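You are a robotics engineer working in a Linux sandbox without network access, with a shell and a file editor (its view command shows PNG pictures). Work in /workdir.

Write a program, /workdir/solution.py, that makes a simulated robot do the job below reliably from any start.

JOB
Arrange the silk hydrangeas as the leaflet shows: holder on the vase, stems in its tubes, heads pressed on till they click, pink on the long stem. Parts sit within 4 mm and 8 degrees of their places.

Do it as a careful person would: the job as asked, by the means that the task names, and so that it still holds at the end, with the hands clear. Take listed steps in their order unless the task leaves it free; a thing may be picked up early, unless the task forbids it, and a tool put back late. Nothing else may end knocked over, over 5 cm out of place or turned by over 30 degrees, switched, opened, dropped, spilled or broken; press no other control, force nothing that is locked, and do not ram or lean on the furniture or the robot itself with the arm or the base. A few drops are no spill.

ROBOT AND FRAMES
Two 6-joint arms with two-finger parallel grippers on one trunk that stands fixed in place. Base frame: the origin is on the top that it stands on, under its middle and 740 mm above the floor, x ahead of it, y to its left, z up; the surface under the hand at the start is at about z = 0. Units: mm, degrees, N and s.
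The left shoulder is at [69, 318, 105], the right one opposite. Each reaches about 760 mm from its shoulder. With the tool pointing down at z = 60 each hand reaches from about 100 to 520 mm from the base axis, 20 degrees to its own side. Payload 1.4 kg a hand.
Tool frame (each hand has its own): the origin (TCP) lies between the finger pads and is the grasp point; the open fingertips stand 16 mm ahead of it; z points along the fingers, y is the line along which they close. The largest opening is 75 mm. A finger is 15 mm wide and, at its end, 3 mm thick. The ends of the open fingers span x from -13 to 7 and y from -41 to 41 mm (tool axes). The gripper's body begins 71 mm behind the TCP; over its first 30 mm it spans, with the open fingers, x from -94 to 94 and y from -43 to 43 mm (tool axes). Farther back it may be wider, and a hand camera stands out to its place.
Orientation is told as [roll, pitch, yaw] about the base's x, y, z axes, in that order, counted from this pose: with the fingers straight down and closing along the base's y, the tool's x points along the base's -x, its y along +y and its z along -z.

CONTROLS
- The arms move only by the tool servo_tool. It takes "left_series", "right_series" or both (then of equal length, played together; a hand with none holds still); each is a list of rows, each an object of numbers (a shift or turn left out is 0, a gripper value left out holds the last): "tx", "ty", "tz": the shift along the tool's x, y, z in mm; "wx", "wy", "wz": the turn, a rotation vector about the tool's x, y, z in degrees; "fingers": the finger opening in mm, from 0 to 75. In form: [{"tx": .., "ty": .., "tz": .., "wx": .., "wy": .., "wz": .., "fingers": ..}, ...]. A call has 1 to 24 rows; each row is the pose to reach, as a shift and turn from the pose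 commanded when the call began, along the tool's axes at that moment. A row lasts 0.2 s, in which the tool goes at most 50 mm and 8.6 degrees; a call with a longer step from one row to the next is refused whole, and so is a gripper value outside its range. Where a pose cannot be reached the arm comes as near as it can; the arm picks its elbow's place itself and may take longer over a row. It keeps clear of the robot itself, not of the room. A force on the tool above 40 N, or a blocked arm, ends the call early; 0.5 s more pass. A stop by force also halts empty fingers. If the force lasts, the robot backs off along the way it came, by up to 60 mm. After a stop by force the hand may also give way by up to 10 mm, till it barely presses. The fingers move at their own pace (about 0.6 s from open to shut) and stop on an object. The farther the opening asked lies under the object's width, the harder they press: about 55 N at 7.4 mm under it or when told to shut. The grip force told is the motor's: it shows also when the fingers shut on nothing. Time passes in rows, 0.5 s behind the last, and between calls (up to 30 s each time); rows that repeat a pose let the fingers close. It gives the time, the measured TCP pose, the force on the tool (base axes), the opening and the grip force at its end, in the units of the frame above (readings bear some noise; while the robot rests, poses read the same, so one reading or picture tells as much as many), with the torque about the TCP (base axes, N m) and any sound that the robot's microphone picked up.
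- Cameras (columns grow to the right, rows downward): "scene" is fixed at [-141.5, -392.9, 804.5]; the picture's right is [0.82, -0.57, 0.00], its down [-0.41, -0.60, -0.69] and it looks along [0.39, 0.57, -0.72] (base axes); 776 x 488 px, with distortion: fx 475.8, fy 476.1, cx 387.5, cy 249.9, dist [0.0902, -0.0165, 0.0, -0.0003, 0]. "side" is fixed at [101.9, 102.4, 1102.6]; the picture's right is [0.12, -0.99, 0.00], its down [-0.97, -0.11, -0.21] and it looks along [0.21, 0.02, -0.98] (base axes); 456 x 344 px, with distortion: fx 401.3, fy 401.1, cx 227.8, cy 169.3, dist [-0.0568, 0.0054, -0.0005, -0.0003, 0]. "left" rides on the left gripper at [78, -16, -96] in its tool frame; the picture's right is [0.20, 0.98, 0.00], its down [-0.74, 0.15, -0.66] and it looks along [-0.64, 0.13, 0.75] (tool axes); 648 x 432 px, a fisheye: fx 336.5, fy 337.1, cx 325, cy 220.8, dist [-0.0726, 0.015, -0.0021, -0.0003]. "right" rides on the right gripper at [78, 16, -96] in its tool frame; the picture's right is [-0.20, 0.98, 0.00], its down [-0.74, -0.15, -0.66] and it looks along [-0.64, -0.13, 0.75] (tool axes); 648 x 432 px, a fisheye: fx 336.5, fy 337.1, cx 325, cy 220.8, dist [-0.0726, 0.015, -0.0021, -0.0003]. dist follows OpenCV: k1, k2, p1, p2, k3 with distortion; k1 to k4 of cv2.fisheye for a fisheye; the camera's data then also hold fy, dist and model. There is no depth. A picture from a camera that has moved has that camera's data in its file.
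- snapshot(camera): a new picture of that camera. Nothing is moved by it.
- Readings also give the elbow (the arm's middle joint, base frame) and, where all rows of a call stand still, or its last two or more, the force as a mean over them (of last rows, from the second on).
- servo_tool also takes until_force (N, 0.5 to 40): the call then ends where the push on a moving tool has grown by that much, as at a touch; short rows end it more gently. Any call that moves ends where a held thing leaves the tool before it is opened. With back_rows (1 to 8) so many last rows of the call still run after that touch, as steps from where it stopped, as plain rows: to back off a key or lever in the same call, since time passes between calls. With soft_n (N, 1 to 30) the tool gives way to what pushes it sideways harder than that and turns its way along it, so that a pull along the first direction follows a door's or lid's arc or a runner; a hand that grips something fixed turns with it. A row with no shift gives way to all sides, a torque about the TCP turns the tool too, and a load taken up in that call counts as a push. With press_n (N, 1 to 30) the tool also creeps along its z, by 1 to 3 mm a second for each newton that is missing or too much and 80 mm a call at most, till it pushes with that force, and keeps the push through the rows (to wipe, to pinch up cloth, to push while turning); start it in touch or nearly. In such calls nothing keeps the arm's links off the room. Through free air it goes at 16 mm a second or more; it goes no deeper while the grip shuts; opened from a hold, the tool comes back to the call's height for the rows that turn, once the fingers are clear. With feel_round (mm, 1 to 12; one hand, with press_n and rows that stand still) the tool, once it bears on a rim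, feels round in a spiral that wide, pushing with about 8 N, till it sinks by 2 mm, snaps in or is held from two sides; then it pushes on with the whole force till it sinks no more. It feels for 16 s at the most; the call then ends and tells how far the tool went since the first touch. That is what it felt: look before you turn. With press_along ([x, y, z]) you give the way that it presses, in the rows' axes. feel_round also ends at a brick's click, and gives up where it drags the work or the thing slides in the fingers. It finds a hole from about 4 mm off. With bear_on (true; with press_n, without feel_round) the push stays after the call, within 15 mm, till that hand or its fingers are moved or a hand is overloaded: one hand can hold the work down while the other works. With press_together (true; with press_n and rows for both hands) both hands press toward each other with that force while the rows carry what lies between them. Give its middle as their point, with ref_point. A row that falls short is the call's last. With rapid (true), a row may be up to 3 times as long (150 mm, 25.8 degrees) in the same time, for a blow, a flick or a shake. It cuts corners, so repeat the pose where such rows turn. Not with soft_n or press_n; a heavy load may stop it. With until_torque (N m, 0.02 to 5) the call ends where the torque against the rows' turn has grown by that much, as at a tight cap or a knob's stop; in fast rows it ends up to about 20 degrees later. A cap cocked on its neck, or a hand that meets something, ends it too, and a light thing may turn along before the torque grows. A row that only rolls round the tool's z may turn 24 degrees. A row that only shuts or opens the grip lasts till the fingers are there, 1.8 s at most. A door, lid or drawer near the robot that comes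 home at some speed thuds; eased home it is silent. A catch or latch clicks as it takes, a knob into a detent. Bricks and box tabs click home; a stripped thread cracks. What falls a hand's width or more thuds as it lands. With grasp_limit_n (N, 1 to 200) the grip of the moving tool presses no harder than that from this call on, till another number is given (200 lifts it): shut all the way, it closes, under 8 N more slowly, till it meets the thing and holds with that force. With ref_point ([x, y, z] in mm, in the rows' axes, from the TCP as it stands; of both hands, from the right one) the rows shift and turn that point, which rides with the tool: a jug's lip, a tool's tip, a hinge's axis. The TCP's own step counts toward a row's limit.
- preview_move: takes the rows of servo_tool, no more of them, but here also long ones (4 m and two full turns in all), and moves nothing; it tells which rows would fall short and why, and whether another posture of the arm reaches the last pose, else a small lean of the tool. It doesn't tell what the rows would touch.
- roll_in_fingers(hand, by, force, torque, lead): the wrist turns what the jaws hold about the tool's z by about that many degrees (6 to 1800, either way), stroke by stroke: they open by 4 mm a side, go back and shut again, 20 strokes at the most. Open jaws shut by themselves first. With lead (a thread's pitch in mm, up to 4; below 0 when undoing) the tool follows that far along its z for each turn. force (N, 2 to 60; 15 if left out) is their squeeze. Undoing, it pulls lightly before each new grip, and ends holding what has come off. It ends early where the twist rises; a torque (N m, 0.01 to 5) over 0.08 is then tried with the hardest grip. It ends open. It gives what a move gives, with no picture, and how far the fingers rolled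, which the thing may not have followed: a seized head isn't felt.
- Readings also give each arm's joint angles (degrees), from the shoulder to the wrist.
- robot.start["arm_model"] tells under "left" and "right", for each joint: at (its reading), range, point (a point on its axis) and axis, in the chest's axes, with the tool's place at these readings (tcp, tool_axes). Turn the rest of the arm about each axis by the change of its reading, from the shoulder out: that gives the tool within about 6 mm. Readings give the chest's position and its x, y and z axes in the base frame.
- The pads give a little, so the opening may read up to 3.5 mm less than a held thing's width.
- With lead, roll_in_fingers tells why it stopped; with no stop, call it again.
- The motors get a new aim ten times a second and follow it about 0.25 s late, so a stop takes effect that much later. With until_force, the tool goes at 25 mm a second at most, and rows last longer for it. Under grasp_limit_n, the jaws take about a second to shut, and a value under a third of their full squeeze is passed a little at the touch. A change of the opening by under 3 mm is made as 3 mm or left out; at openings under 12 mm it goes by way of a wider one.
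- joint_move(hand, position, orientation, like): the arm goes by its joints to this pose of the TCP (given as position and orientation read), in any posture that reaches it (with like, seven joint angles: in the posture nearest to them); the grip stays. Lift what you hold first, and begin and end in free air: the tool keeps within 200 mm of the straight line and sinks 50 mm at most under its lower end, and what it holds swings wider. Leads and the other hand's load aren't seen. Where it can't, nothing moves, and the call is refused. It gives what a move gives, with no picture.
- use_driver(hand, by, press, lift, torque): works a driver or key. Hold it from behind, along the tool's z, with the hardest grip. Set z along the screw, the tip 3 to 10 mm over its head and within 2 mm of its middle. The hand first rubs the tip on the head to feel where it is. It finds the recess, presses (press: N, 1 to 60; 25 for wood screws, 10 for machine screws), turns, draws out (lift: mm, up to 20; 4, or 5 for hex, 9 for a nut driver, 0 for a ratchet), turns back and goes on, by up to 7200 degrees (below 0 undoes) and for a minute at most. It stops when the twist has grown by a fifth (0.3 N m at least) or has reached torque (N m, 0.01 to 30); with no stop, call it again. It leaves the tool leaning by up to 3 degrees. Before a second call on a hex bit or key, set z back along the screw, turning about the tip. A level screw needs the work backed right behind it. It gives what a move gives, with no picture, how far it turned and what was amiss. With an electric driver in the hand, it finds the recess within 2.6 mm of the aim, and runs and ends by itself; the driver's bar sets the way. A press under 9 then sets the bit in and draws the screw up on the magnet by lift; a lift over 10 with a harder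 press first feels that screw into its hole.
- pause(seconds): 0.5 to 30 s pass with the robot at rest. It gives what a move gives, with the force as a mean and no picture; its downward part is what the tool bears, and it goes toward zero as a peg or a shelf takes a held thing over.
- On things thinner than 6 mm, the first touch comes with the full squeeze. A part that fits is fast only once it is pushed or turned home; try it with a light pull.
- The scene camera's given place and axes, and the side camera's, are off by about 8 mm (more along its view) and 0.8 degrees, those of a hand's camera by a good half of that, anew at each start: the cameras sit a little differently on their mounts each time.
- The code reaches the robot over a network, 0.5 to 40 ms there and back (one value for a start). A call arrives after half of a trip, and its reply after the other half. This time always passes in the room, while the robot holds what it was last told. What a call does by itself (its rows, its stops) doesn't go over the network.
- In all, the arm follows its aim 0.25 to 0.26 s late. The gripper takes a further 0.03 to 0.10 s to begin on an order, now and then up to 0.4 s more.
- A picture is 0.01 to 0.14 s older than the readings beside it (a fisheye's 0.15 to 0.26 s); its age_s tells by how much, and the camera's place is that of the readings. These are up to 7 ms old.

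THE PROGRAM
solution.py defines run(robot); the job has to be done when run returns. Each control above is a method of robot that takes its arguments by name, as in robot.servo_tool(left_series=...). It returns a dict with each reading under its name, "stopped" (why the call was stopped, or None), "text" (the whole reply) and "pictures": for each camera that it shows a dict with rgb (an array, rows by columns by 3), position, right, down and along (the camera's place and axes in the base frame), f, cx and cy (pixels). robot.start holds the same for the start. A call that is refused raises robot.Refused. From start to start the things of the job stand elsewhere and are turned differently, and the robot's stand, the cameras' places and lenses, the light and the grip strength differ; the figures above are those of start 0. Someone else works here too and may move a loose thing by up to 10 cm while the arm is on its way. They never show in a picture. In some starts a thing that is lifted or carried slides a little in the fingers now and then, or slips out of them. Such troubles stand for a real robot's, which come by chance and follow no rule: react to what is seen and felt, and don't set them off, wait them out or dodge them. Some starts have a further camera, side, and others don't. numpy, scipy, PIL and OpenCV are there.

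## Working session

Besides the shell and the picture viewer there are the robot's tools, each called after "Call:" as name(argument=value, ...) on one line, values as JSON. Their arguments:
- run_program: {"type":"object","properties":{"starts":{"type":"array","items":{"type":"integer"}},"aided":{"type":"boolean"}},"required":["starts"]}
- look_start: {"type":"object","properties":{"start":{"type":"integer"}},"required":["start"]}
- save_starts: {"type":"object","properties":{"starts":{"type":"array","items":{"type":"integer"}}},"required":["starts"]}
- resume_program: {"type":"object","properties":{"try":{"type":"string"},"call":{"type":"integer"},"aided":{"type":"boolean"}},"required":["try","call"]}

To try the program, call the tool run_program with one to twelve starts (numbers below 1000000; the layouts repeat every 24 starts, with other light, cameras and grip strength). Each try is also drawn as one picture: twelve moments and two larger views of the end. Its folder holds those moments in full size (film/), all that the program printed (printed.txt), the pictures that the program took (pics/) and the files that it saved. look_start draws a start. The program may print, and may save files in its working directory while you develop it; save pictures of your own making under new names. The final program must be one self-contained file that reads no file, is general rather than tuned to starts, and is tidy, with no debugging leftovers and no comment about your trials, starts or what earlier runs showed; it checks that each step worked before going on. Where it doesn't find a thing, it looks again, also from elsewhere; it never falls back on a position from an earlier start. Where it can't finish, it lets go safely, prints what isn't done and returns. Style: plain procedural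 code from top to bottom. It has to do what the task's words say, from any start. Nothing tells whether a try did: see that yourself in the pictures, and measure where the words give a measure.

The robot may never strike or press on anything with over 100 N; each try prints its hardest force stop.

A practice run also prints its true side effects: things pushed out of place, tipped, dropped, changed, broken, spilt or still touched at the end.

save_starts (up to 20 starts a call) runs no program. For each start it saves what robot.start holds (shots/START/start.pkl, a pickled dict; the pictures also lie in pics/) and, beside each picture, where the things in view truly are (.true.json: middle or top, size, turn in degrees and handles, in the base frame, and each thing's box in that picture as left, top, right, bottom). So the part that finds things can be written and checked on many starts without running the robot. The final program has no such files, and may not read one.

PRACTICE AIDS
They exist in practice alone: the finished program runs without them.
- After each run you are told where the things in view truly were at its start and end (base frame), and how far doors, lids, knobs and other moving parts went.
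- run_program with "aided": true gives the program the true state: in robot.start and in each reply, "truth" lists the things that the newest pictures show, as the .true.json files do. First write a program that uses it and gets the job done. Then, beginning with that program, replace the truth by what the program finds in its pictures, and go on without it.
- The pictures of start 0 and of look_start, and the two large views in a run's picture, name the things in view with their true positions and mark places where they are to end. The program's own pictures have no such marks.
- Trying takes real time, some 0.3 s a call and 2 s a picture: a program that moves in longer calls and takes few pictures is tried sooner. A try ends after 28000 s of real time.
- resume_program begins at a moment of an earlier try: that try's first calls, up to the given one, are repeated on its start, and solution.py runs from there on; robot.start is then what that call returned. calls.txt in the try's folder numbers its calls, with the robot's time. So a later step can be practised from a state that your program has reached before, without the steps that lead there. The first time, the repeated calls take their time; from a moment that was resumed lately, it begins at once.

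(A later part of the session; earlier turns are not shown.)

```bash
cd /workdir; cat src/00_head.py src/10_geom.py src/20_arm.py src/25_body.py src/30_cam.py
```

```text
"""Arranges the silk hydrangeas: holder on the vase, stems in its tubes, heads on the stems.

The hands first look over the table and calibrate both arms from those pictures. Each part is then
found by its colour, measured by its outline, picked up by whichever arm can bring it to its place,
and lined up there while the other hand watches from the side.

Lengths are in mm and angles in degrees. A pose is a 4 x 4 matrix; most functions take stacks.
"""
from types import SimpleNamespace as Record

import cv2
import numpy as np
from numpy.linalg import inv, norm
from scipy import ndimage, sparse
from scipy.sparse.linalg import spsolve
from scipy.spatial.transform import Rotation

UP = np.array([0.0, 0.0, 1.0])
world = Record()
dice = np.random.default_rng(1)


class Setback(Exception):
    """A step did not work out; it may be tried again."""


# ---------------------------------------------------------------- poses

def unit(v):
    return v / (norm(v, axis=-1, keepdims=True) + 1e-12)


def dot(a, b):
    return (a * b).sum(-1)


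def angle(a, b):
    return np.degrees(np.arccos(np.clip(dot(unit(a), unit(b)), -1, 1)))


def heading(azimuth, elevation=0.0):
    a, e = np.broadcast_arrays(np.radians(azimuth), np.radians(elevation))
    return np.stack([np.cos(a) * np.cos(e), np.sin(a) * np.cos(e), np.sin(e)], -1)


def shift(x=0.0, y=0.0, z=0.0):
    offset = np.stack(np.broadcast_arrays(x, y, z), -1)
    pose = np.tile(np.eye(4), offset.shape[:-1] + (1, 1))
    pose[..., :3, 3] = offset
    return pose


def spin(axis, degrees):
    """A turn about the axis "x", "y" or "z"."""
    i, j = {"x": (1, 2), "y": (2, 0), "z": (0, 1)}[axis]
    a = np.radians(degrees)
    pose = np.tile(np.eye(4), np.shape(a) + (1, 1))
    pose[..., i, i] = pose[..., j, j] = np.cos(a)
    pose[..., j, i], pose[..., i, j] = np.sin(a), -np.sin(a)
    return pose


def from_step(step):
    """The pose for a shift and a rotation vector."""
    step = np.asarray(step, float)
    pose = shift(*np.moveaxis(step[..., :3], -1, 0))
    turn = Rotation.from_rotvec(step[..., 3:].reshape(-1, 3), degrees=True)
    pose[..., :3, :3] = turn.as_matrix().reshape(step.shape[:-1] + (3, 3))
    return pose


def to_step(pose):
    turn = Rotation.from_matrix(pose[..., :3, :3].reshape(-1, 3, 3)).as_rotvec(degrees=True)
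    return np.concatenate([pose[..., :3, 3], turn.reshape(pose.shape[:-2] + (3,))], -1)


def frame(origin, z, toward_x):
    z = unit(np.asarray(z, float))
    y = unit(np.cross(z, toward_x))
    columns = np.stack(np.broadcast_arrays(np.cross(y, z), y, z, origin), -1)
    pose = np.tile(np.eye(4), columns.shape[:-2] + (1, 1))
    pose[..., :3, :] = columns
    return pose


def carry(pose, points):
    """Points (rows) given in the axes of a pose, told in the base frame."""
    return points @ np.swapaxes(pose[..., :3, :3], -1, -2) + pose[..., None, :3, 3]


def lifted(pose, offset):
    """The pose moved by an offset along the base's axes."""
    return shift(*np.moveaxis(np.asarray(offset, float), -1, 0)) @ pose


# ---------------------------------------------------------------- the arms

LOWEST = np.array([-148.0, -88, 22, -88, -84, -118])
HIGHEST = np.array([148.0, 118, 175, 88, 84, 118])
TOOL = spin("y", 180) @ shift(44, 0, 166.3)
LAG = np.array([(-.36, -1.1, -.92, -.85, -.58, -.55), (.38, .84, .7, .78, .58, .55)])  # command less angle, either way
STIFFNESS = np.radians([80, 80, 80, 10, 10, 10])  # N m per degree
PLAY = np.array([0.17, 0.1, 0.1, 0.1, 0.09, 0.08])
WEIGHTS = [(link, centre, -9.81 * kg * UP) for link, centre, kg in (
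    (1, (0, 0, 132), 1.3), (2, (122, 0, 30), 0.9), (3, (0, 0, -37), 0.45), (4, (0, 0, 0), 0.35),
    (5, (-39, 0, -106), 0.8))]

# An arm's calibration: joint offsets, sag per N m, play, camera mount and foot; usual values, spread.
USUAL = np.array([[0] * 6, [0, .04, .04, .2, .6, .05], [.17, .1, .1, .1, .13, .08], [0] * 6, [0] * 6])
SPREAD = np.array([[1.5, 1, 1, 2.5, 2.5, 2.5], [.01, .02, .02, .2, .3, .2], [.03] * 6,
                   [5, 5, 5, .35, .35, .35], [2.5, 2.5, 2.5, .3, .3, .01]])


def new_arm(name):
    side = 1 if name == "left" else -1
    mount = frame([78.2, -16.2 * side, -96.35], [-0.6422, 0.1333 * side, 0.7549],
                  [0.2031 * side, 0.9792, 0])
    return Record(name=name, side=side, home=shift(60, 300 * side, 105), mount=mount,
                  calibration=USUAL.astype(float), q=None, sent=None, pull=np.zeros(6), lag=LAG.copy(),
                  droop=np.zeros(6), held=None, claim=np.zeros((0, 4)))


def links(q):
    """Poses of the turret, upper arm, forearm, two wrist links and tool, from the arm's foot."""
    turret = spin("z", q[..., 0])
    upper = turret @ shift(20) @ spin("y", q[..., 1])
    fore = upper @ shift(0, 0, 264) @ spin("y", q[..., 2] - 90)
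    wrist = fore @ shift(245, 0, 60) @ spin("y", q[..., 3] - 90)
    palm = wrist @ shift(0, 0, -74) @ spin("x", -q[..., 4])
    return turret, upper, fore, wrist, palm, palm @ spin("z", -q[..., 5]) @ TOOL


def solve_joints(foot, tool):
    """The joint angles for a tool pose; NaN where it is too far off."""
    flange = inv(foot) @ tool @ inv(TOOL)
    turret = np.degrees(np.arctan2(flange[..., 1, 3], flange[..., 0, 3]))
    m = spin("z", -turret) @ flange
    pitch = np.arctan2(m[..., 0, 2], m[..., 2, 2])
    out, up = m[..., 0, 3] - 20 + 74 * np.sin(pitch), m[..., 2, 3] + 74 * np.cos(pitch)
    fore = np.hypot(245, 60)
    cosine = (out ** 2 + up ** 2 - 264 ** 2 - fore ** 2) / (2 * 264 * fore)
    bend = np.arccos(np.where(abs(cosine) <= 1, cosine, np.nan))
    shoulder = np.arctan2(out, up) - np.arctan2(fore * np.sin(bend), 264 + fore * np.cos(bend))
    elbow = bend + np.arctan2(60, 245)
    return np.degrees(np.stack([
        np.radians(turret), shoulder, elbow, pitch + np.pi - shoulder - elbow,
        np.arcsin(np.clip(m[..., 1, 2], -1, 1)), -np.arctan2(m[..., 1, 0], m[..., 1, 1])], -1))


def joint_torques(q, loads):
    """What forces put on each joint, in N m. Each load names its link, a point in that link's axes and a force."""
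    poses = turret, upper, fore, wrist, palm, tool = links(q)
    places = [link[..., :3, 3] for link in (turret, upper, fore, wrist, palm, palm)]
    axes = [UP, upper[..., :3, 1], fore[..., :3, 1], wrist[..., :3, 1], -palm[..., :3, 0], tool[..., :3, 2]]
    torques = np.zeros(q.shape)
    for link, point, force in loads:
        point = carry(poses[link], np.asarray(point)[..., None, :])[..., 0, :]
        for j in range(link + 1):
            torques[..., j] += dot(np.cross(point - places[j], force), axes[j]) / 1000
    return torques


def misreading(calibration, q, pull):
    """True joint angles less the read ones. Weight, or else the last motion, takes up a joint's play."""
    offset, sag, play = np.moveaxis(calibration, -2, 0)[:3]
    torque = joint_torques(q, WEIGHTS)
    return offset + sag * torque + play * np.tanh(25 * torque - 2 * pull)


def lead_for(q, point, direction):
    """How far each joint's command has to lead to push with one newton at a point of the tool."""
    return joint_torques(q, [(5, point, direction)]) / STIFFNESS


def foot_of(arm):
    return arm.home @ from_step(arm.calibration[4])


def true_joints(arm):
    return arm.q + misreading(arm.calibration, arm.q, arm.pull)


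def tool_at(arm, q):
    return foot_of(arm) @ links(q)[-1]


def joints_for(arm, tool):
    return solve_joints(foot_of(arm), tool)


def leeway(arm, q):
    """How far the true joint angles are from the nearest limit."""
    motors = q - arm.calibration[0]
    return np.nan_to_num(np.minimum(motors - LOWEST, HIGHEST - motors).min(-1), nan=-99)


def tool_of(arm):
    return tool_at(arm, true_joints(arm))


def other(arm):
    return world.arms[world.arms[0] is arm]


def take_readings(reply):
    """Notes each arm's motor angles, and at which end of its play each joint rests."""
    for arm in world.arms:
        tool = shift(*reply[arm.name + "_position"])
        tool[:3, :3] = Rotation.from_euler("xyz", reply[arm.name + "_orientation"], degrees=True).as_matrix()
        tool = tool @ spin("y", 180)
        read = np.delete(np.array(reply[arm.name + "_joint angles"], float), 2) - [0, 0, 0, 0, 90, 0]
        read[[0, 4, 5]] *= -arm.side
        solved = solve_joints(arm.home, tool)
        q = np.where(abs(solved - read) < 0.2, (solved + read) / 2, read)
        if arm.q is not None:
            arm.pull = np.clip(arm.pull + (q - arm.q) / PLAY, -1, 1)
        arm.q, arm.sent = q, q if arm.sent is None else arm.sent
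        arm.width = reply[arm.name + "_gripper_width"]
        arm.force = np.array(reply[arm.name + "_force"])


def send(arm, path, fingers=None, **options):
    """Plays a list of motor angles, one row each."""
    for first in range(0, len(path), 24):
        part = np.array(path[first:first + 24])
        steps = to_step(inv(links(arm.sent)[-1]) @ links(part)[-1])
        rows = [dict(zip(("tx", "ty", "tz", "wx", "wy", "wz"), step.tolist())) for step in steps]
        if fingers is not None:
            rows = [dict(row, fingers=float(fingers)) for row in rows]
        try:
            reply = world.robot.servo_tool(**{arm.name + "_series": rows}, **options)
        except world.robot.Refused as refusal:
            raise Setback(f"the {arm.name} arm refused a move: {refusal}")
        if arm.held is not None and is_head(arm.held.kind):
            arm.held.clicked |= any(sound in str(reply.get("heard")) for sound in ("snap", "click"))
        cut_short = reply["stopped"] or "out of reach" in reply["text"]
        arm.sent = None if cut_short else part[-1]
        take_readings(reply)
        if cut_short:
            raise Setback(f"the {arm.name} arm was stopped: {reply['stopped'] or 'out of reach'}")


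def hold(arm, rows=3, **options):
    send(arm, [arm.sent] * rows, **options)


def sweep(arm, corners, pace=32.0, settle=0):
    """Moves through true joint angles, straight in joint space and at most pace mm a row."""
    path, start = [], arm.sent
    for corner in corners:
        end = corner - misreading(arm.calibration, corner, 0)
        tools = links(np.linspace(start, end, 21))[-1]
        steps = to_step(inv(tools[:-1]) @ tools[1:])
        effort = 20 * max(norm(steps[:, :3], axis=1).max(), 4.2 * norm(steps[:, 3:], axis=1).max())
        share = np.linspace(0, 1, int(1.3 * effort / pace) + 3)[1:, None]
        path += list(start + (end - start) * (share - 0.3 * np.sin(2 * np.pi * share) / (2 * np.pi)))
        start = end
    send(arm, path + [start] * settle)


# ---------------------------------------------------------------- the room the arms take up

# Balls (x, y, z, radius). A finger's y counts from its pad; its first five balls are the tip.
FINGER_BALLS = np.array(
    [(x, 1.5, 13, 3.2) for x in (-3, 3.5)] + [(x, 2.2, 5, 4.5) for x in (-11, -4, 3)]
    + [(x, 3.2, -6, 6) for x in (-17, -8, 1.5)] + [(x, 6, -20, 8.5) for x in (-25, -13, -1)]
    + [(x, 10, -38, 12) for x in (-36, -20, -4)] + [(x, 12, -59, 16) for x in (-80, -56, -32, -8)])
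PALM_BALLS = np.array(
    [(x, y, -82, 21) for x in (-78, -44, -10) for y in (-27, 0, 27)] + [(-44, 0, z, 35) for z in (-112, -150)])
WRIST_BALLS = np.array([(0, 0, 0, 42), (0, 0, -60, 40), (62, 0, -70, 42)])
FORE_BALLS = np.array([(0, 0, 0, 52)] + [(x, 0, 58, 40) for x in (30, 80, 135, 190)])
UPPER_BALLS = np.array([(0, 0, z, 42) for z in (0, 55, 110, 165, 215)])
TURRET_BALLS = np.array([(0, 0, -85, 48), (5, 0, -40, 48)])
MAST_BALLS = np.array([(35 - 0.17 * z, 0, z, 52 if z < 100 else 36) for z in range(20, 700, 45)])
TRUNK_COUNT = len(UPPER_BALLS) + len(TURRET_BALLS)


def carry_balls(pose, balls):
    centres = carry(pose, balls[:, :3])
    return np.concatenate([centres, np.broadcast_to(balls[:, 3:], centres.shape[:-1] + (1,))], -1)


def hand_balls(arm, width):
    """The gripper and its camera, in the tool's axes; the ten fingertip balls come first."""
    finger = FINGER_BALLS + [0, width / 2, 0, 0]
    fingers = np.stack([finger, finger * [1, -1, 1, 1]], 1).reshape(-1, 4)
    camera = carry(arm.mount @ from_step(arm.calibration[3]), np.array([(0, 0, -10)]))[0]
    bracket = np.linspace([-10, 0, -122, 10], [*camera, 10], 6)[1:-1]
    return np.vstack([fingers, PALM_BALLS, bracket, [*camera, 20]])


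def arm_balls(arm, q, width):
    """The whole arm at true joint angles, from the fingertips to the foot."""
    turret, upper, fore, wrist, _, tool = (foot_of(arm) @ link for link in links(q))
    return np.concatenate([carry_balls(tool, hand_balls(arm, width)), carry_balls(wrist, WRIST_BALLS),
                           carry_balls(fore, FORE_BALLS), carry_balls(upper, UPPER_BALLS),
                           carry_balls(turret, TURRET_BALLS)], -2)


def gaps(balls, others):
    """For each ball, the distance from its surface to that of the nearest of the others."""
    a, b = balls[..., :3], others[..., :3]
    squares = dot(a, a)[..., None] - 2 * a @ np.swapaxes(b, -1, -2) + dot(b, b)[..., None, :]
    return (np.sqrt(np.maximum(squares, 0)) - others[..., None, :, 3]).min(-1, initial=999) - balls[..., 3]


# ---------------------------------------------------------------- pictures

# Cuts through a finger, from the tip back: z, the far edge's x, thickness.
FINGER = np.array([(16, -5, 3), (2, -17, 5.5), (-12, -26, 8), (-32, -39, 17), (-52, -54, 25), (-69, -94, 25)])


def project(view, points):
    """The pixels of points of the base frame."""
    x, y, z = np.moveaxis((points - view.camera[:3, 3]) @ view.camera[:3, :3], -1, 0)
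    off = np.hypot(x, y) + 1e-9
    theta = np.minimum(np.arctan2(off, z), 1.5)
    scale = theta * np.polyval(view.lens, theta ** 2) / off
    return np.stack([x * scale, y * scale], -1) * view.focal + view.centre


def rays(view, pixels):
    """Directions in the camera's axes."""
    flat = (pixels - view.centre) / view.focal
    theta = off = norm(flat, axis=-1, keepdims=True)
    for _ in range(8):
        theta = off / np.polyval(view.lens, theta ** 2)
    return np.concatenate([unit(flat) * np.sin(theta), np.cos(theta)], -1)


def pick(image, pixels):
    """The image's values at the nearest pixels; those of its border outside."""
    column = np.clip(pixels[..., 0] + 0.5, 0, image.shape[1] - 1).astype(int)
    row = np.clip(pixels[..., 1] + 0.5, 0, image.shape[0] - 1).astype(int)
    return image[row, column]


def camera_pose(arm, calibration, q, pull):
    joints = q + misreading(calibration, q, pull)
    mount = arm.mount @ from_step(calibration[..., 3, :])
    return arm.home @ from_step(calibration[..., 4, :]) @ links(joints)[-1] @ mount


def finger_mask(view, tool, width):
    """Where the hand's own fingers are in its picture."""
    mask = np.zeros(view.rgb.shape[:2], np.uint8)
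    pieces = [[(x, y, z) for x in (-94, -44, 6.5) for y in np.linspace(-44, 44, 9) for z in (-67, -80)]]
    for side in (-1, 1):
        cuts = [[(x, side * (width / 2 + y), z) for x in (far, 6.5) for y in (0, thick)]
                for z, far, thick in FINGER]
        pieces += [a + b for a, b in zip(cuts, cuts[1:])]
    for corners in pieces:
        pixels = project(view, carry(tool, np.array(corners)))
        cv2.fillConvexPoly(mask, cv2.convexHull(pixels.round().astype(np.int32)), 1)
    return mask


def snapshot(arm):
    picture = world.robot.snapshot(camera=arm.name)["pictures"][arm.name]
    view = Record(arm=arm, rgb=np.ascontiguousarray(picture["rgb"]), lens=np.r_[picture["dist"][3::-1], 1],
                  focal=np.array([picture["f"], picture["fy"]]), centre=np.array([picture["cx"], picture["cy"]]),
                  states={a.name: Record(q=a.q, pull=a.pull, width=a.width) for a in world.arms})
    develop(view)
    return view


def develop(view):
    """Works out where the camera and both tools stood, and which pixels show the room."""
    own = view.states[view.arm.name]
    view.camera = camera_pose(view.arm, view.arm.calibration, own.q, own.pull)
    for arm in world.arms:
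        state = view.states[arm.name]
        state.joints = state.q + misreading(arm.calibration, state.q, state.pull)
        state.tool = tool_at(arm, state.joints)
    rows, columns = np.indices(view.rgb.shape[:2])
    blind = finger_mask(view, own.tool, own.width)
    blind[np.hypot(columns - view.centre[0], rows - view.centre[1]) > 0.98 * view.focal[0]] = 1
    blind[[0, -1]] = blind[:, [0, -1]] = 1
    view.clear = cv2.dilate(blind, np.ones((7, 7))) == 0
```

```bash
cd /workdir; cat src/40_cal.py src/45_parts.py
```

```text
# ---------------------------------------------------------------- calibration

def keypoints(view):
    sift = cv2.SIFT_create(nfeatures=1500, contrastThreshold=0.012)
    mask = cv2.erode(view.clear.astype(np.uint8), np.ones((15, 15)))
    keys, words = sift.detectAndCompute(cv2.cvtColor(view.rgb, cv2.COLOR_RGB2GRAY), mask)
    if len(keys) < 2:
        return np.tile(UP, (2, 1)), np.zeros((2, 128), np.float32)
    pixels = np.array([key.pt for key in keys]) - 0.25
    return rays(view, pixels), np.sqrt(words / words.sum(1, keepdims=True))


def matches(view_a, view_b, keys_a, keys_b):
    """Index pairs of keypoints that look alike and fit one relative pose of the two cameras."""
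    alike = keys_a[1] @ keys_b[1].T
    i, j = np.arange(len(alike)), alike.argmax(1)
    best, good = alike[i, j], alike.argmax(0)[j] == i
    alike[i, j] = 0
    a, b = keys_a[0], keys_b[0][j]
    across = np.cross(a @ view_a.camera[:3, :3].T, b @ view_b.camera[:3, :3].T)
    good &= (1 - best < 0.64 * (1 - alike.max(1))) & (angle(a, b) > 1)
    good &= abs(across @ unit(view_b.camera[:3, 3] - view_a.camera[:3, 3])) < 0.15
    if good.sum() < 12:
        return []
    a, b = a[good], b[good]
    _, fits = cv2.findEssentialMat(a[:, :2] / a[:, 2:], b[:, :2] / b[:, 2:], np.eye(3),
                                   cv2.USAC_MAGSAC, 0.999, 1.2 / view_a.focal[0])
    if fits is None or fits.sum() < 10:
        return []
    return np.c_[i, j][good][fits.ravel() > 0]


def landmarks(views):
    """Spots seen in three pictures or more: their rough places, and each sighting's view, spot and ray."""
    keys = [keypoints(view) for view in views]
    first = np.cumsum([0] + [len(k[0]) for k in keys])
    pairs = np.array([pair + first[[a, b]] for a in range(len(views)) for b in range(a)
                      for pair in matches(views[a], views[b], keys[a], keys[b])]).reshape(-1, 2)
    graph = sparse.coo_matrix((np.ones(len(pairs)), pairs.T), shape=(first[-1], first[-1]))
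    label = sparse.csgraph.connected_components(graph, directed=False)[1]
    owner, ray = np.repeat(np.arange(len(views)), np.diff(first)), np.vstack([k[0] for k in keys])
    cameras = np.array([view.camera for view in views])
    spots, sightings = [], []
    for group in np.flatnonzero(np.bincount(label) >= 3):
        members = np.flatnonzero(label == group)
        members = members[np.bincount(owner[members])[owner[members]] == 1]
        if len(members) < 3:
            continue
        eyes = cameras[owner[members], :3, 3]
        ways = np.einsum("nij,nj->ni", cameras[owner[members], :3, :3], ray[members])
        across = np.eye(3) - ways[:, :, None] * ways[:, None]
        spot = np.linalg.solve(across.sum(0) + 1e-9 * np.eye(3), np.einsum("nij,nj->i", across, eyes))
        depth = dot(spot - eyes, ways)
        if depth.min() > 60 and depth.max() < 1500:
            sightings += [(member, len(spots)) for member in members]
            spots.append(spot)
    if len(spots) < 100:
        raise Setback("the pictures show too little to calibrate the arms")
    members, which = np.array(sightings).T
    return np.array(spots), owner[members], which, ray[members]


def calibrate(views):
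    """Bundle adjustment of both arms' calibrations and of the landmarks, which it returns."""
    spots, owner, which, ray = landmarks(views)
    sideways = unit(np.cross(ray, [0, 1, 0]))
    sideways = np.stack([sideways, np.cross(ray, sideways)], 1) * views[0].focal[0]
    usual = np.r_[USUAL.ravel(), USUAL.ravel(), np.zeros(6 * len(views))]
    spread = np.r_[SPREAD.ravel(), SPREAD.ravel(), np.full(6 * len(views), 0.07)]
    x = usual.copy()
    slots = np.array([np.r_[30 * (view.arm.side < 0) + np.arange(30), 60 + 6 * k + np.arange(6)]
                      for k, view in enumerate(views)])
    columns = np.repeat(np.c_[slots[owner], len(x) + 3 * which[:, None] + np.arange(3)], 2, 0)
    for tolerance in np.r_[np.geomspace(40, 0.7, 14), [0.7] * 4]:
        tried = x[slots][:, None] + 1e-3 * np.eye(37, 36, -1)
        cameras = np.array([camera_pose(view.arm, t[:, :30].reshape(-1, 5, 6),
                                        view.states[view.arm.name].q + t[:, 30:], view.states[view.arm.name].pull)
                            for view, t in zip(views, tried)])
        slopes = to_step(inv(cameras[:, :1]) @ cameras[:, 1:]) / 1e-3
        turns = cameras[owner, 0, :3, :3]
        seen = np.einsum("nji,nj->ni", turns, spots[which] - cameras[owner, 0, :3, 3])
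        way = unit(seen)
        miss = np.einsum("nij,nj->ni", sideways, way)
        weight = (dot(way, ray) > 0.5) / (1 + dot(miss, miss) / (2 * tolerance) ** 2) / (0.6 * tolerance)
        by_seen = (sideways - miss[:, :, None] * way[:, None]) * (weight / norm(seen, axis=1))[:, None, None]
        by_camera = np.concatenate([-by_seen, np.radians(np.cross(by_seen, seen[:, None]))], 2)
        block = np.concatenate([by_camera @ slopes[owner].swapaxes(1, 2), by_seen @ turns.swapaxes(1, 2)], 2)
        jacobian = sparse.csr_matrix((block.ravel(), columns.ravel(), 39 * np.arange(len(columns) + 1)),
                                     shape=(len(columns), len(x) + spots.size))
        stiffness = np.r_[spread ** -2.0, np.full(spots.size, 1e-5)]
        gradient = jacobian.T @ (miss * weight[:, None]).ravel()
        gradient[:len(x)] += (x - usual) / spread ** 2
        step = spsolve((jacobian.T @ jacobian + sparse.diags(stiffness)).tocsc(), -gradient,
                       permc_spec="MMD_AT_PLUS_A")
        x += step[:len(x)]
        spots += np.clip(step[len(x):].reshape(-1, 3), -200, 200)
    for arm, calibration in zip(world.arms, x[:60].reshape(2, 5, 6)):
        arm.calibration = calibration
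    for view in views:
        develop(view)
    return spots[np.bincount(which, norm(miss, axis=1) < 1.2) >= 3]


# ---------------------------------------------------------------- the parts

# Each kind has balls that fill it and rods whose edges can be seen. Its z runs up through it, from the
# vase's rim, the underside of the holder's disc, a stem's foot or the mouth of a head's socket.
# A stem's x points between its leaves, and a tube's x outward.
TUBES = spin("z", np.array([0, 120, 240])) @ shift(22, 0, 42.5) @ spin("y", 17)
VASE_HEIGHT, PLUG, TUBE_DEPTH, LEAF, PIN, BLOOM = 80.0, 9.5, 30.0, 2.0, 10.5, 44.0
GREEN, GOLD, PURPLE, WHITE, WOOD = range(5)


def ring(count, radius, z, size):
    return np.c_[radius * heading(np.arange(count) * 360 / count) + z * UP, np.full(count, size)]


def rod(low, high, radius, sides=0, low_rim=0, high_rim=0, pose=np.eye(4), hollow=False, flare=0.0):
    """A cylinder or slender cone along z, and how many points of each side and of each rim are looked for."""
    marks = [(low + (high - low) * (k + 0.5) / sides, 0, side) for k in range(sides) for side in (-1, 1)]
    for z, end, count in ((low, -1, low_rim), (high, 1, high_rim)):
        marks += [(z, end, 2 * np.pi * (k + 0.5) / count) for k in range(count)]
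    return Record(pose=pose, low=low, high=high, radius=radius, hollow=hollow, flare=flare, marks=np.array(marks))


def new_kind(name, colour, balls, rods, core, sights, green=0, domes=(), freedom=(1, 1, 1, 2, 2, 3), **more):
    """A search starts from its core, and a picture of it should show its sights. Its last balls may be green.

    It is nowhere thicker than bulk, leans by lean when it rests, and goes depth far into its place.
    The fingers open to opening for it, shut on thickness and press with squeeze newtons.
    In its place it may be off by its limits: sideways, lengthways, in tilt and in turn.
    """
    colours = np.array([colour] * (len(balls) - green) + [GREEN] * green)
    return Record(name=name, colour=colour, colours=colours, balls=balls, rods=rods, core=np.array(core, float),
                  sights=np.array(sights, float), domes=domes, freedom=freedom, **more)


def stem_kind(name, length):
    leaf = [(12, 0), (20, -9), (20, 9), (29, -11), (29, 0), (29, 11), (38, -6), (38, 6), (47, 0)]
    leaves = [(*(out * heading(side) + across * heading(side + 90) + (41.5 + 0.2 * out) * UP), LEAF)
              for side in (-33, 33) for out, across in leaf]
    neck = length - PIN
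    balls = np.vstack([np.linspace((0, 0, 3, 3), (0, 0, neck - 2, 3), int(neck / 7)), (0, 0, length - 2.1, 2.1), leaves])
    rods = [rod(2, neck - 6, 3, int(length / 5)), rod(neck - 1.5, neck, 4.7, 1, 0, 10), rod(neck + 1, length - 2, 2.1, 3)]
    return new_kind(name, GREEN, balls, rods, (0, 0, 44, 3), [(0, 0, 5), (25, 0, 47), (0, 0, 70), (0, 0, length)],
                    domes=[(3, -3), (length - 2.1, 2.1)],
                    length=length, bulk=24, lean=50, depth=TUBE_DEPTH, opening=26, thickness=6, squeeze=40,
                    limits=[3.5, 3.5, 7, 6])


def head_kind(name, colour):
    petals = np.c_[26 * heading(137.5 * np.arange(24), np.degrees(np.arcsin(np.linspace(-0.8, 0.97, 24)))), [3] * 24]
    balls = np.vstack([(0, 0, BLOOM, 27), petals + [0, 0, BLOOM, 0], [(0, 0, z, 5.5) for z in (4, 8, 12)]])
    socket = rod(0, 13, 6, 7, 14, flare=0.08)
    return new_kind(name, colour, balls, [socket], (0, 0, BLOOM, 22), [(0, 0, 4), (0, 0, 75)], green=3,
                    bulk=33, lean=0, depth=PIN, opening=75, thickness=55, squeeze=30, limits=[4, 4, 12, 0])


VASE = new_kind(
    "vase", PURPLE, np.vstack([ring(8, 22, -7, 5), ring(10, 30, -24, 12), ring(14, 38, -41, 13), (0, 0, -40, 30)]),
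    [rod(-4, 0, 30.8, 0, 0, 40), rod(-1, 0, 24, 0, 0, 40, hollow=True)],
    (0, 0, -36, 30), ring(4, 50, -20, 0)[:, :3], freedom=(1, 1, 0.05, 0, 0, 0), bulk=60, lean=0)
HOLDER = new_kind(
    "holder", GOLD, np.vstack([ring(9, 23.5, 5, 5.5), ring(6, 13, 0.3, 9.5),
                               *carry_balls(TUBES, np.array([(0, 0, z, 6.9) for z in (-5, -14, -23)]))]),
    [rod(0, 9.6, 29, 1, 36, 36), rod(-PLUG, 0, 22, 2, 30)] + [rod(-36, 0, 6.9, 8, 0, 14, tube) for tube in TUBES],
    (0, 0, 8, 12), [*TUBES[:, :3, 3], (0, 0, 10)], bulk=33, lean=0, depth=PLUG, opening=30, thickness=13.8,
    squeeze=40, limits=[3, 3, 4, 0])
LONG_STEM, SHORT_STEM = stem_kind("long stem", 135), stem_kind("short stem", 98)
PINK_HEAD, WHITE_HEAD = head_kind("pink head", PURPLE), head_kind("white head", WHITE)


def is_head(kind):
    return kind is PINK_HEAD or kind is WHITE_HEAD


def known_parts():
    return [part for part in world.parts if part.pose is not None]


def core_of(part):
    return carry(pose_of(part), part.kind.core[None, :3])[0]


def pose_of(part, view=None):
    """Where a part is, or was at the time of a picture. A held part's own pose counts from the tool."""
    return carrier_of(part, view) @ part.pose


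def carrier_of(part, view):
    if part.arm is None:
        return np.eye(4)
    return tool_of(part.arm) if view is None else view.states[part.arm.name].tool


def upright(part):
    """Whether a part can only be standing straight: the vase, or a head that is as high as on its peg."""
    return part.kind is VASE or (is_head(part.kind) and part.arm is None and 48 < core_of(part)[2] < 72)


def straighten(part):
    if upright(part):
        part.pose = shift(*core_of(part) - part.kind.core[:3])


def balls_of(part, view=None):
    return carry_balls(pose_of(part, view), part.kind.balls)
```

```bash
cd /workdir; cat src/46_find.py
```

```text
# ---------------------------------------------------------------- finding a part by its colour

MAP = np.stack(np.meshgrid(np.arange(0, 740, 2.0), np.arange(-760, 800, 2.0), [0.0]), -1)[:, :, 0]


def smooth(view):
    return cv2.GaussianBlur(view.rgb.astype(np.float32), (0, 0), 0.7)


def colour_depths(view):
    """For each colour, how many pixels deep each pixel lies in a patch of it; below 0 outside."""
    if not hasattr(view, "depths"):
        red, green, blue = np.moveaxis(np.log(smooth(view) + 6), -1, 0)
        red, blue = red - green, blue - green
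        tint, warmth = 0.84 * red + 0.54 * blue, 0.54 * red - 0.84 * blue  # wood and greys have no tint
        tint -= np.median(tint[view.clear & (abs(tint) < 0.12)])
        grain = cv2.GaussianBlur(abs(green - cv2.GaussianBlur(green, (0, 0), 2.5)), (0, 0), 3)
        masks = [(tint < -0.11) & (red < 0.14 - 0.6 * tint), (tint < -0.085) & (red > 0.08), tint > 0.14,
                 (abs(tint) < 0.11) & (warmth < 0.27) & (green > 3.9) & (grain > 0.018),
                 (abs(tint) < 0.12) & (warmth > 0.19)]
        depths = []
        for mask, largest_hole in zip(masks, (100, 1000, 2000, 1500, 250)):
            holes = ndimage.label(~mask)[0]
            mask = (mask | (np.bincount(holes.ravel()) < largest_hole)[holes]).astype(np.uint8)
            inside, outside = (cv2.distanceTransform(m, cv2.DIST_L2, 5) for m in (mask, 1 - mask))
            depths.append(np.clip(inside - outside + 0.5 - mask, -200, 200).astype(np.float16))
        view.depths = np.stack(depths, -1)
    return view.depths


def in_the_way(part, view):
    """Balls for the other arm and the other parts at the time of a picture."""
    state = view.states[other(view.arm).name]
    balls = np.vstack([arm_balls(other(view.arm), state.joints, state.width), MAST_BALLS]
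                      + [balls_of(p, view) for p in known_parts() if p is not part])
    balls[balls[:, 3] == LEAF, 3] = 6.5  # a leaf is thin but broad
    return balls


def evidence(part, views):
    """For each picture: the camera as seen from what carries the part, and the colours' depths.

    They are NaN where something else may hide the part or account for the colour.
    """
    found = []
    for view in views:
        taken, balls = (~view.clear).astype(np.uint8), in_the_way(part, view)
        ways = balls[:, :3] - view.camera[:3, 3]
        balls, ways = balls[angle(ways, view.camera[:3, 2]) < 70], ways[angle(ways, view.camera[:3, 2]) < 70]
        for pixel, size in zip(project(view, balls[:, :3]), view.focal[0] * balls[:, 3] / norm(ways, axis=1)):
            cv2.circle(taken, pixel.round().astype(int).tolist(), int(size + 1), 1, -1)
        depths = colour_depths(view).copy()
        depths[taken > 0] = np.nan
        found.append(Record(camera=inv(carrier_of(part, view)) @ view.camera, lens=view.lens,
                            focal=view.focal, centre=view.centre, depths=depths))
    return found


def agreement(kind, balls, colours, pictures, slack):
    """How well sets of balls lie within their colours: near 1 if all do, below 0 if many do not."""
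    total, seen = 0, 0
    for picture in pictures:
        scale = norm(balls[..., :3] - picture.camera[:3, 3], axis=-1) / picture.focal[0]
        depths = pick(picture.depths, project(picture, balls[..., :3]))
        depth = depths[..., np.arange(len(colours)), colours] * scale
        miss = np.maximum(balls[..., 3] - depth, depth - kind.bulk).clip(0) / (slack + scale)
        covered = (colours != kind.colour) & (depths[..., kind.colour] > 0)
        weight = (np.isfinite(depth) & ~covered) / (0.4 + scale) ** 2
        total, seen = total + np.nan_to_num(2 / (1 + miss ** 2) - 1) * weight, seen + weight
    scores = total / (seen + 0.5)
    return np.minimum(scores, 4 * scores).mean(-1)


def best_pose(kind, poses, pictures, reach):
    """Breeds poses for a kind, in steps that shrink from reach. Returns the best and its score."""
    core = shift(*kind.core[:3])
    for size in np.geomspace(reach, 0.3, 16):
        scores = agreement(kind, carry_balls(poses, kind.balls), kind.colours, pictures, 0.7 + size)
        order = np.argsort(-scores)[:16]
        best, score = poses[order[0]], scores[order[0]]
        steps = dice.standard_t(3, (12, len(order), 6)) * (dice.random((12, len(order), 6)) < 0.5)
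        steps *= size * np.linspace(0, 1, 12)[:, None, None] * kind.freedom
        poses = (poses[order] @ core @ from_step(steps) @ inv(core)).reshape(-1, 4, 4)
    return best, score


def on_table(points, inset=0):
    inside = pick(world.table, (points[..., :2] - MAP[0, 0, :2]) / 2) > inset
    return inside & (leaflet_gaps(np.insert(points, 3, inset, -1)) > 8)


def search(part, views, place=None):
    """Looks for a loose part near a place, or else all over the table. Sets its pose and returns the score."""
    kind, points = part.kind, []
    pictures, core = evidence(part, views), shift(*kind.core[:3])
    for picture in pictures:
        pixels = np.argwhere(picture.depths[..., kind.colour] > 0.4 * kind.core[3])[:, ::-1]
        ways = rays(picture, dice.permutation(pixels)[:3000]) @ picture.camera[:3, :3].T
        ways = ways[ways[:, 2] < -0.1]
        drops = dice.uniform(0, 80, len(ways)) - picture.camera[2, 3]
        points.append(picture.camera[:3, 3] + ways * (drops / ways[:, 2])[:, None])
    points = np.insert(np.vstack(points), 3, kind.core[3], 1)
    taken = np.array([(*core_of(p), 15 - kind.core[3]) for p in known_parts() if p is not part]).reshape(-1, 4)
    points = points[on_table(points[:, :3], kind.core[3]) & (gaps(points, taken) > 0)]
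    if place is not None:
        points = points[norm(points[:, :2] - place[:2], axis=1) < 170]
    shown = np.array([np.isfinite(pick(p.depths, project(p, points[:, :3]))[:, 0]) for p in pictures])
    trust = np.minimum(shown.sum(0) / min(len(views), 5), 1)
    votes = agreement(kind, points[:, None], kind.colours[:1], pictures, 3.0) * trust
    order, best = np.argsort(-votes)[:np.sum(votes > 0.15)], -9
    for _ in range(7):
        if len(order) == 0 or best > 0.7:
            break
        first, near = order[0], norm(points[order] - points[order[0]], axis=1) < 60
        nearest = sorted((p for p, shows in zip(pictures, shown[:, first]) if shows),
                         key=lambda p: norm(p.camera[:3, 3] - points[first, :3]))[:8]
        centres, order = dice.choice(points[order[near][:100], :3], 900), order[~near]
        anchors = inv(core @ shift(z=(kind.colour == GREEN) * dice.uniform(-40, 70, 900)))  # anywhere along a stem
        resting = lifted(spin("z", dice.uniform(0, 360, 900)) @ spin("y", kind.lean), centres) @ anchors
        if kind is VASE:
            resting[:, 2, 3] = VASE_HEIGHT
        found = [best_pose(kind, resting, nearest, 10)]
        if kind is not VASE and found[0][1] < 0.7:
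            anyhow = frame(centres, dice.normal(size=(900, 3)), dice.normal(size=(900, 3))) @ anchors
            pose, score = best_pose(kind, anyhow, nearest, 12)
            turned = best_pose(kind, (pose @ core @ spin("x", 180) @ inv(core))[None], nearest, 5)
            found += [(pose, score - 0.03), (turned[0], turned[1] - 0.03)]
        for pose, score in found:
            centre = carry_balls(pose, kind.core[None])
            if score * trust[first] > best and gaps(centre, taken) > 0 and on_table(centre[:, :3], kind.core[3]):
                part.pose, best = pose, score * trust[first]
    if best > 0:
        straighten(part)
    return best


def level(vase, views):
    """Raises both arms' feet so that the table, on which the vase stands, lies at z = 0."""
    for arm in world.arms:
        arm.home = lifted(arm.home, (VASE_HEIGHT - vase.pose[2, 3]) * UP)
    for view in views:
        develop(view)
    vase.pose[2, 3] = VASE_HEIGHT


def find_leaflet(spots):
    """The leaflet is the sloping plane ahead that holds the most landmarks."""
    spots = spots[(spots[:, 0] > 400) & (spots[:, 0] < 760) & (spots[:, 2] > 15) & (spots[:, 2] < 290)]
    trios = dice.choice(spots, (3000, 3))
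    normals = unit(np.cross(trios[:, 1] - trios[:, 0], trios[:, 2] - trios[:, 0]))
    normals *= np.sign(normals[:, 2:])
    inliers = abs(normals @ spots.T - dot(normals, trios[:, 0])[:, None]) < 3
    best = np.argmax(inliers.sum(1) * (angle(normals, heading(180, 34)) < 22))
    face = frame(spots[inliers[best]].mean(0), normals[best], np.cross(UP, normals[best]))
    low, high = np.percentile(carry(inv(face), spots[inliers[best]])[:, 0], [1, 99])
    world.leaflet = Record(pose=face @ shift((low + high) / 2), half_width=420 - (high - low) / 2, top=272)


def map_table(views):
    """Notes how far each cell lies inside the table's edge, and where the stems' empty sockets stand.

    The sockets are wood on wood, but the holes in their tops show as dark dots.
    """
    lines = [np.ones((1, 15)), np.ones((15, 1)), np.eye(11), np.eye(11)[::-1]]
    tops, covered, darkness, seen = np.array([MAP + z * UP for z in (30, 34, 38)]), 0, 0, 0
    for view in views:
        depths, ways = colour_depths(view), view.camera[:3, 3] - MAP
        pixels, warm = project(view, MAP), np.delete(depths, WHITE, 2).max(2) > 0
        covered += (pick(warm, pixels) - 0.5) * pick(view.clear, pixels) * unit(ways)[..., 2] ** 2
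        light = np.log(smooth(view)[..., 0] + 6)
        dots = np.min([cv2.morphologyEx(light, cv2.MORPH_BLACKHAT, line.astype(np.uint8)) for line in lines], 0)
        dots *= cv2.blur(np.float32(depths[..., WOOD] > 0), (15, 15)) > 0.6
        pixels = project(view, tops)
        good = pick(view.clear, pixels) & (norm(ways, axis=-1) < 480) & (unit(ways)[..., 2] > 0.45)
        darkness, seen = darkness + good * pick(cv2.dilate(dots.clip(0, 0.6), np.ones((5, 5))), pixels), seen + good
    patches = ndimage.label(ndimage.binary_opening(covered > 0, iterations=12))[0]
    table = ndimage.binary_fill_holes(patches == 1 + np.bincount(patches.ravel())[1:].argmax())
    world.table = 2 * ndimage.distance_transform_edt(table)
    votes = ndimage.gaussian_filter(darkness / (seen + 1.5), (0, 1, 1)).max(0) * on_table(MAP)
    for _ in range(3):
        x, y, _ = place = MAP.reshape(-1, 3)[votes.argmax()]
        world.sockets = np.vstack([world.sockets, (x, y, 14, 11), (x, y, 25, 11)])
        votes[norm(MAP - place, axis=-1) < 40] = 0


# ---------------------------------------------------------------- measuring parts by their outlines

def outline(kind, eye):
    """Points on a kind's visible edges, and the edges' directions, all in its own axes."""
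    points, along = [], []
    for piece in kind.rods:
        x, y, height = carry(inv(piece.pose), eye[None])[0]
        z, end, turn = piece.marks.T
        grazing = np.arccos(min(piece.radius / np.hypot(x, y), 1))
        shown = (end == 0) | (np.cos(turn) > np.cos(grazing)) | (end * (height - z) > 0)
        if piece.hollow:
            shown = end * (height - z) > 0.15 * np.hypot(x, y)
        outward = heading(np.degrees(np.arctan2(y, x) + np.where(end == 0, turn * grazing, turn)))
        radius = piece.radius + piece.flare * (z[:, None] - piece.low)
        points.append(carry(piece.pose, radius * outward + z[:, None] * UP)[shown])
        along.append(np.where(end[:, None] == 0, UP, np.cross(UP, outward))[shown] @ piece.pose[:3, :3].T)
    for z, radius in kind.domes:
        facing = frame(z * UP, eye - z * UP, radius * UP)
        points.append(carry(facing, abs(radius) * heading([-45, -15, 15, 45])))
        along.append(heading([45, 75, 105, 135]) @ facing[:3, :3].T)
    return np.vstack(points), np.vstack(along)


def hidden(points, eye, rods, balls):
    """Whether a rod (with its pose) or a ball stands between each point and the eye."""
    ways, length = unit(eye - points), norm(eye - points, axis=1)
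    offsets, size = balls[:, None, :3] - points, balls[:, 3:]
    ahead = dot(offsets, ways)
    covered = ((ahead > size) & (ahead < length - size) & (dot(offsets, offsets) - ahead ** 2 < size ** 2)).any(0)
    for piece, pose in rods:
        start, way = carry(inv(pose), points), ways @ pose[:3, :3] + 1e-9
        a, b = dot(way[:, :2], way[:, :2]), dot(start[:, :2], way[:, :2])
        root = np.sqrt(np.maximum(b ** 2 - a * (dot(start[:, :2], start[:, :2]) - (piece.radius - 0.3) ** 2), 0))
        ends = (np.array([[piece.low + 0.3], [piece.high - 0.3]]) - start[:, 2]) / way[:, 2]
        covered |= np.minimum((root - b) / a, ends.max(0)) > np.maximum((-root - b) / a, ends.min(0)).clip(0)
    return covered


def find_edges(part, view, offset, span):
    """For the part's visible outline: how far off, up to span pixels, the picture's edges lie, and the slopes
    of that distance by the part's pose and by the picture's offset. NaN where there is no edge."""
    pose, eye = pose_of(part, view), view.camera[:3, 3]
    points, along = outline(part.kind, carry(inv(pose), eye[None])[0])
    pixels = project(view, carry(pose, points))
    rods = [(piece, pose_of(p, view) @ piece.pose) for p in known_parts() for piece in p.kind.rods
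            if not piece.hollow and (p.kind is not VASE or p is not part)]
    balls = np.vstack([in_the_way(part, view), carry_balls(pose, part.kind.balls)])
    shown = pick(view.clear, pixels) & ~hidden(carry(pose, points), eye, rods, balls - [0, 0, 0, 1])
    points, along, pixels = points[shown], along[shown], pixels[shown]
    if not shown.any():
        return np.zeros(0), np.zeros((0, 8))
    slopes = (project(view, carry(pose, points + 0.01 * np.eye(3)[:, None])) - pixels) / 0.01
    tangent = unit(np.einsum("inj,ni->nj", slopes, along))
    normal = tangent[:, ::-1] * [1, -1]
    steps = np.arange(-span - 1, span + 1.01, 0.25)
    line = (pixels + offset)[:, None] + steps[:, None] * normal[:, None]
    lines = np.vstack([line + k * tangent[:, None] for k in (-1, 0, 1)]).astype(np.float32)
    profile = cv2.remap(smooth(view), lines, None, cv2.INTER_LINEAR).reshape(3, len(line), -1, 3).mean(0)
    contrast = norm(profile[:, 6:] - profile[:, :-6], axis=2)
    before, middle, after = contrast[:, :-2], contrast[:, 1:-1], contrast[:, 2:]
    where = steps[4:-4] + 0.125 * (after - before) / np.maximum(2 * middle - before - after, 1e-6)
    appeal = np.sqrt(middle) * np.exp(-0.5 * (steps[4:-4] / span) ** 2)
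    appeal *= (middle >= np.maximum(before, after)) & (middle > 5)
    misses = np.where(appeal.any(1), where[np.arange(len(where)), appeal.argmax(1)], np.nan)
    gradient = np.einsum("inj,nj->ni", slopes, normal)
    return misses, np.c_[gradient, np.radians(np.cross(points - part.kind.core[:3], gradient)), normal]


def measure(parts, views, spread=2.0):
    """Fits the parts' poses to the edges in the pictures; each may move by about the spread, and each
    picture may be off a little for all of them alike. Notes on each part what share of its outline fits."""
    count = 6 * len(parts)
    spreads = [np.repeat([spread, 1e-3 if upright(part) else 1.5 * spread], 3) for part in parts]
    stiffness = np.concatenate(spreads + [np.full(2 * len(views), 0.8)]) ** -2.0
    moved = np.zeros(len(stiffness))
    for span in (8, 5, 3.5, 2.5, 2, 1.5):
        misses, rows, owners = [], [], []
        for i, part in enumerate(parts):
            for k, view in enumerate(views):
                slots = np.r_[6 * i:6 * i + 6, count + 2 * k, count + 2 * k + 1]
                miss, slopes = find_edges(part, view, moved[slots[6:]], span)
                misses, owners = misses + [miss], owners + [i] * len(miss)
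                rows.append(slopes @ np.eye(len(moved))[slots])
        misses, rows, step = np.nan_to_num(np.concatenate(misses), nan=99), np.vstack(rows), 0 * moved
        for _ in range(6):
            weights = (1 + ((misses - rows @ step) / (0.5 * span)) ** 2) ** -2 / (0.35 * span) ** 2
            normal = (rows.T * weights) @ rows + np.diag(stiffness)
            step = np.linalg.solve(normal, rows.T @ (weights * misses) - stiffness * moved)
        moved += step
        for i, part in enumerate(parts):
            core = shift(*part.kind.core[:3])
            part.pose = part.pose @ core @ from_step(step[6 * i:6 * i + 6]) @ inv(core)
    fitting = abs(misses - rows @ step) < 0.8
    for i, part in enumerate(parts):
        part.fit = fitting[np.equal(owners, i)].sum() / (owners.count(i) + 5)


def coverage(part, pictures):
    """The share of a part's visible balls that lie on their colour."""
    balls, colours = carry_balls(part.pose, part.kind.balls), part.kind.colours
    depths = np.array([pick(p.depths, project(p, balls[:, :3]))[np.arange(len(balls)), colours] for p in pictures])
    return np.sum(depths > -2) / (np.isfinite(depths).sum() + 2)


def confirm(part, views, reach=5.0):
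    """Whether the pictures show the part about where it is thought to be; if so, it is measured.

    Its outline is fitted both from there and from where its colours lie, and the better fit counts.
    """
    kind, before, pictures, options = part.kind, part.pose, evidence(part, views), []
    for part.pose in [before, best_pose(kind, before[None], pictures, reach)[0]]:
        straighten(part)
        measure([part], views)
        turns = np.arange(-15, 16) * (kind.colour == GREEN)  # only the leaves tell a stem's turn
        scores = agreement(kind, carry_balls(part.pose @ spin("z", turns), kind.balls), kind.colours, pictures, 2.0)
        turn = np.average(turns, weights=np.exp(150 * (scores - scores.max())))
        options.append((part.fit + 0.3 * scores.max(), part.fit, part.pose @ spin("z", turn)))
    _, part.fit, part.pose = max(options, key=lambda option: option[0])
    found = coverage(part, pictures) > 0.6 and (part.fit > 0.42 or is_head(kind))
    part.pose, part.views = part.pose if found else before, views
    return found


def showing(point, views, count=10):
    """The nearest pictures that have a point in view."""
    views = [view for view in views if pick(view.clear, project(view, point))]
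    return sorted(views, key=lambda view: norm(view.camera[:3, 3] - point))[:count]
```

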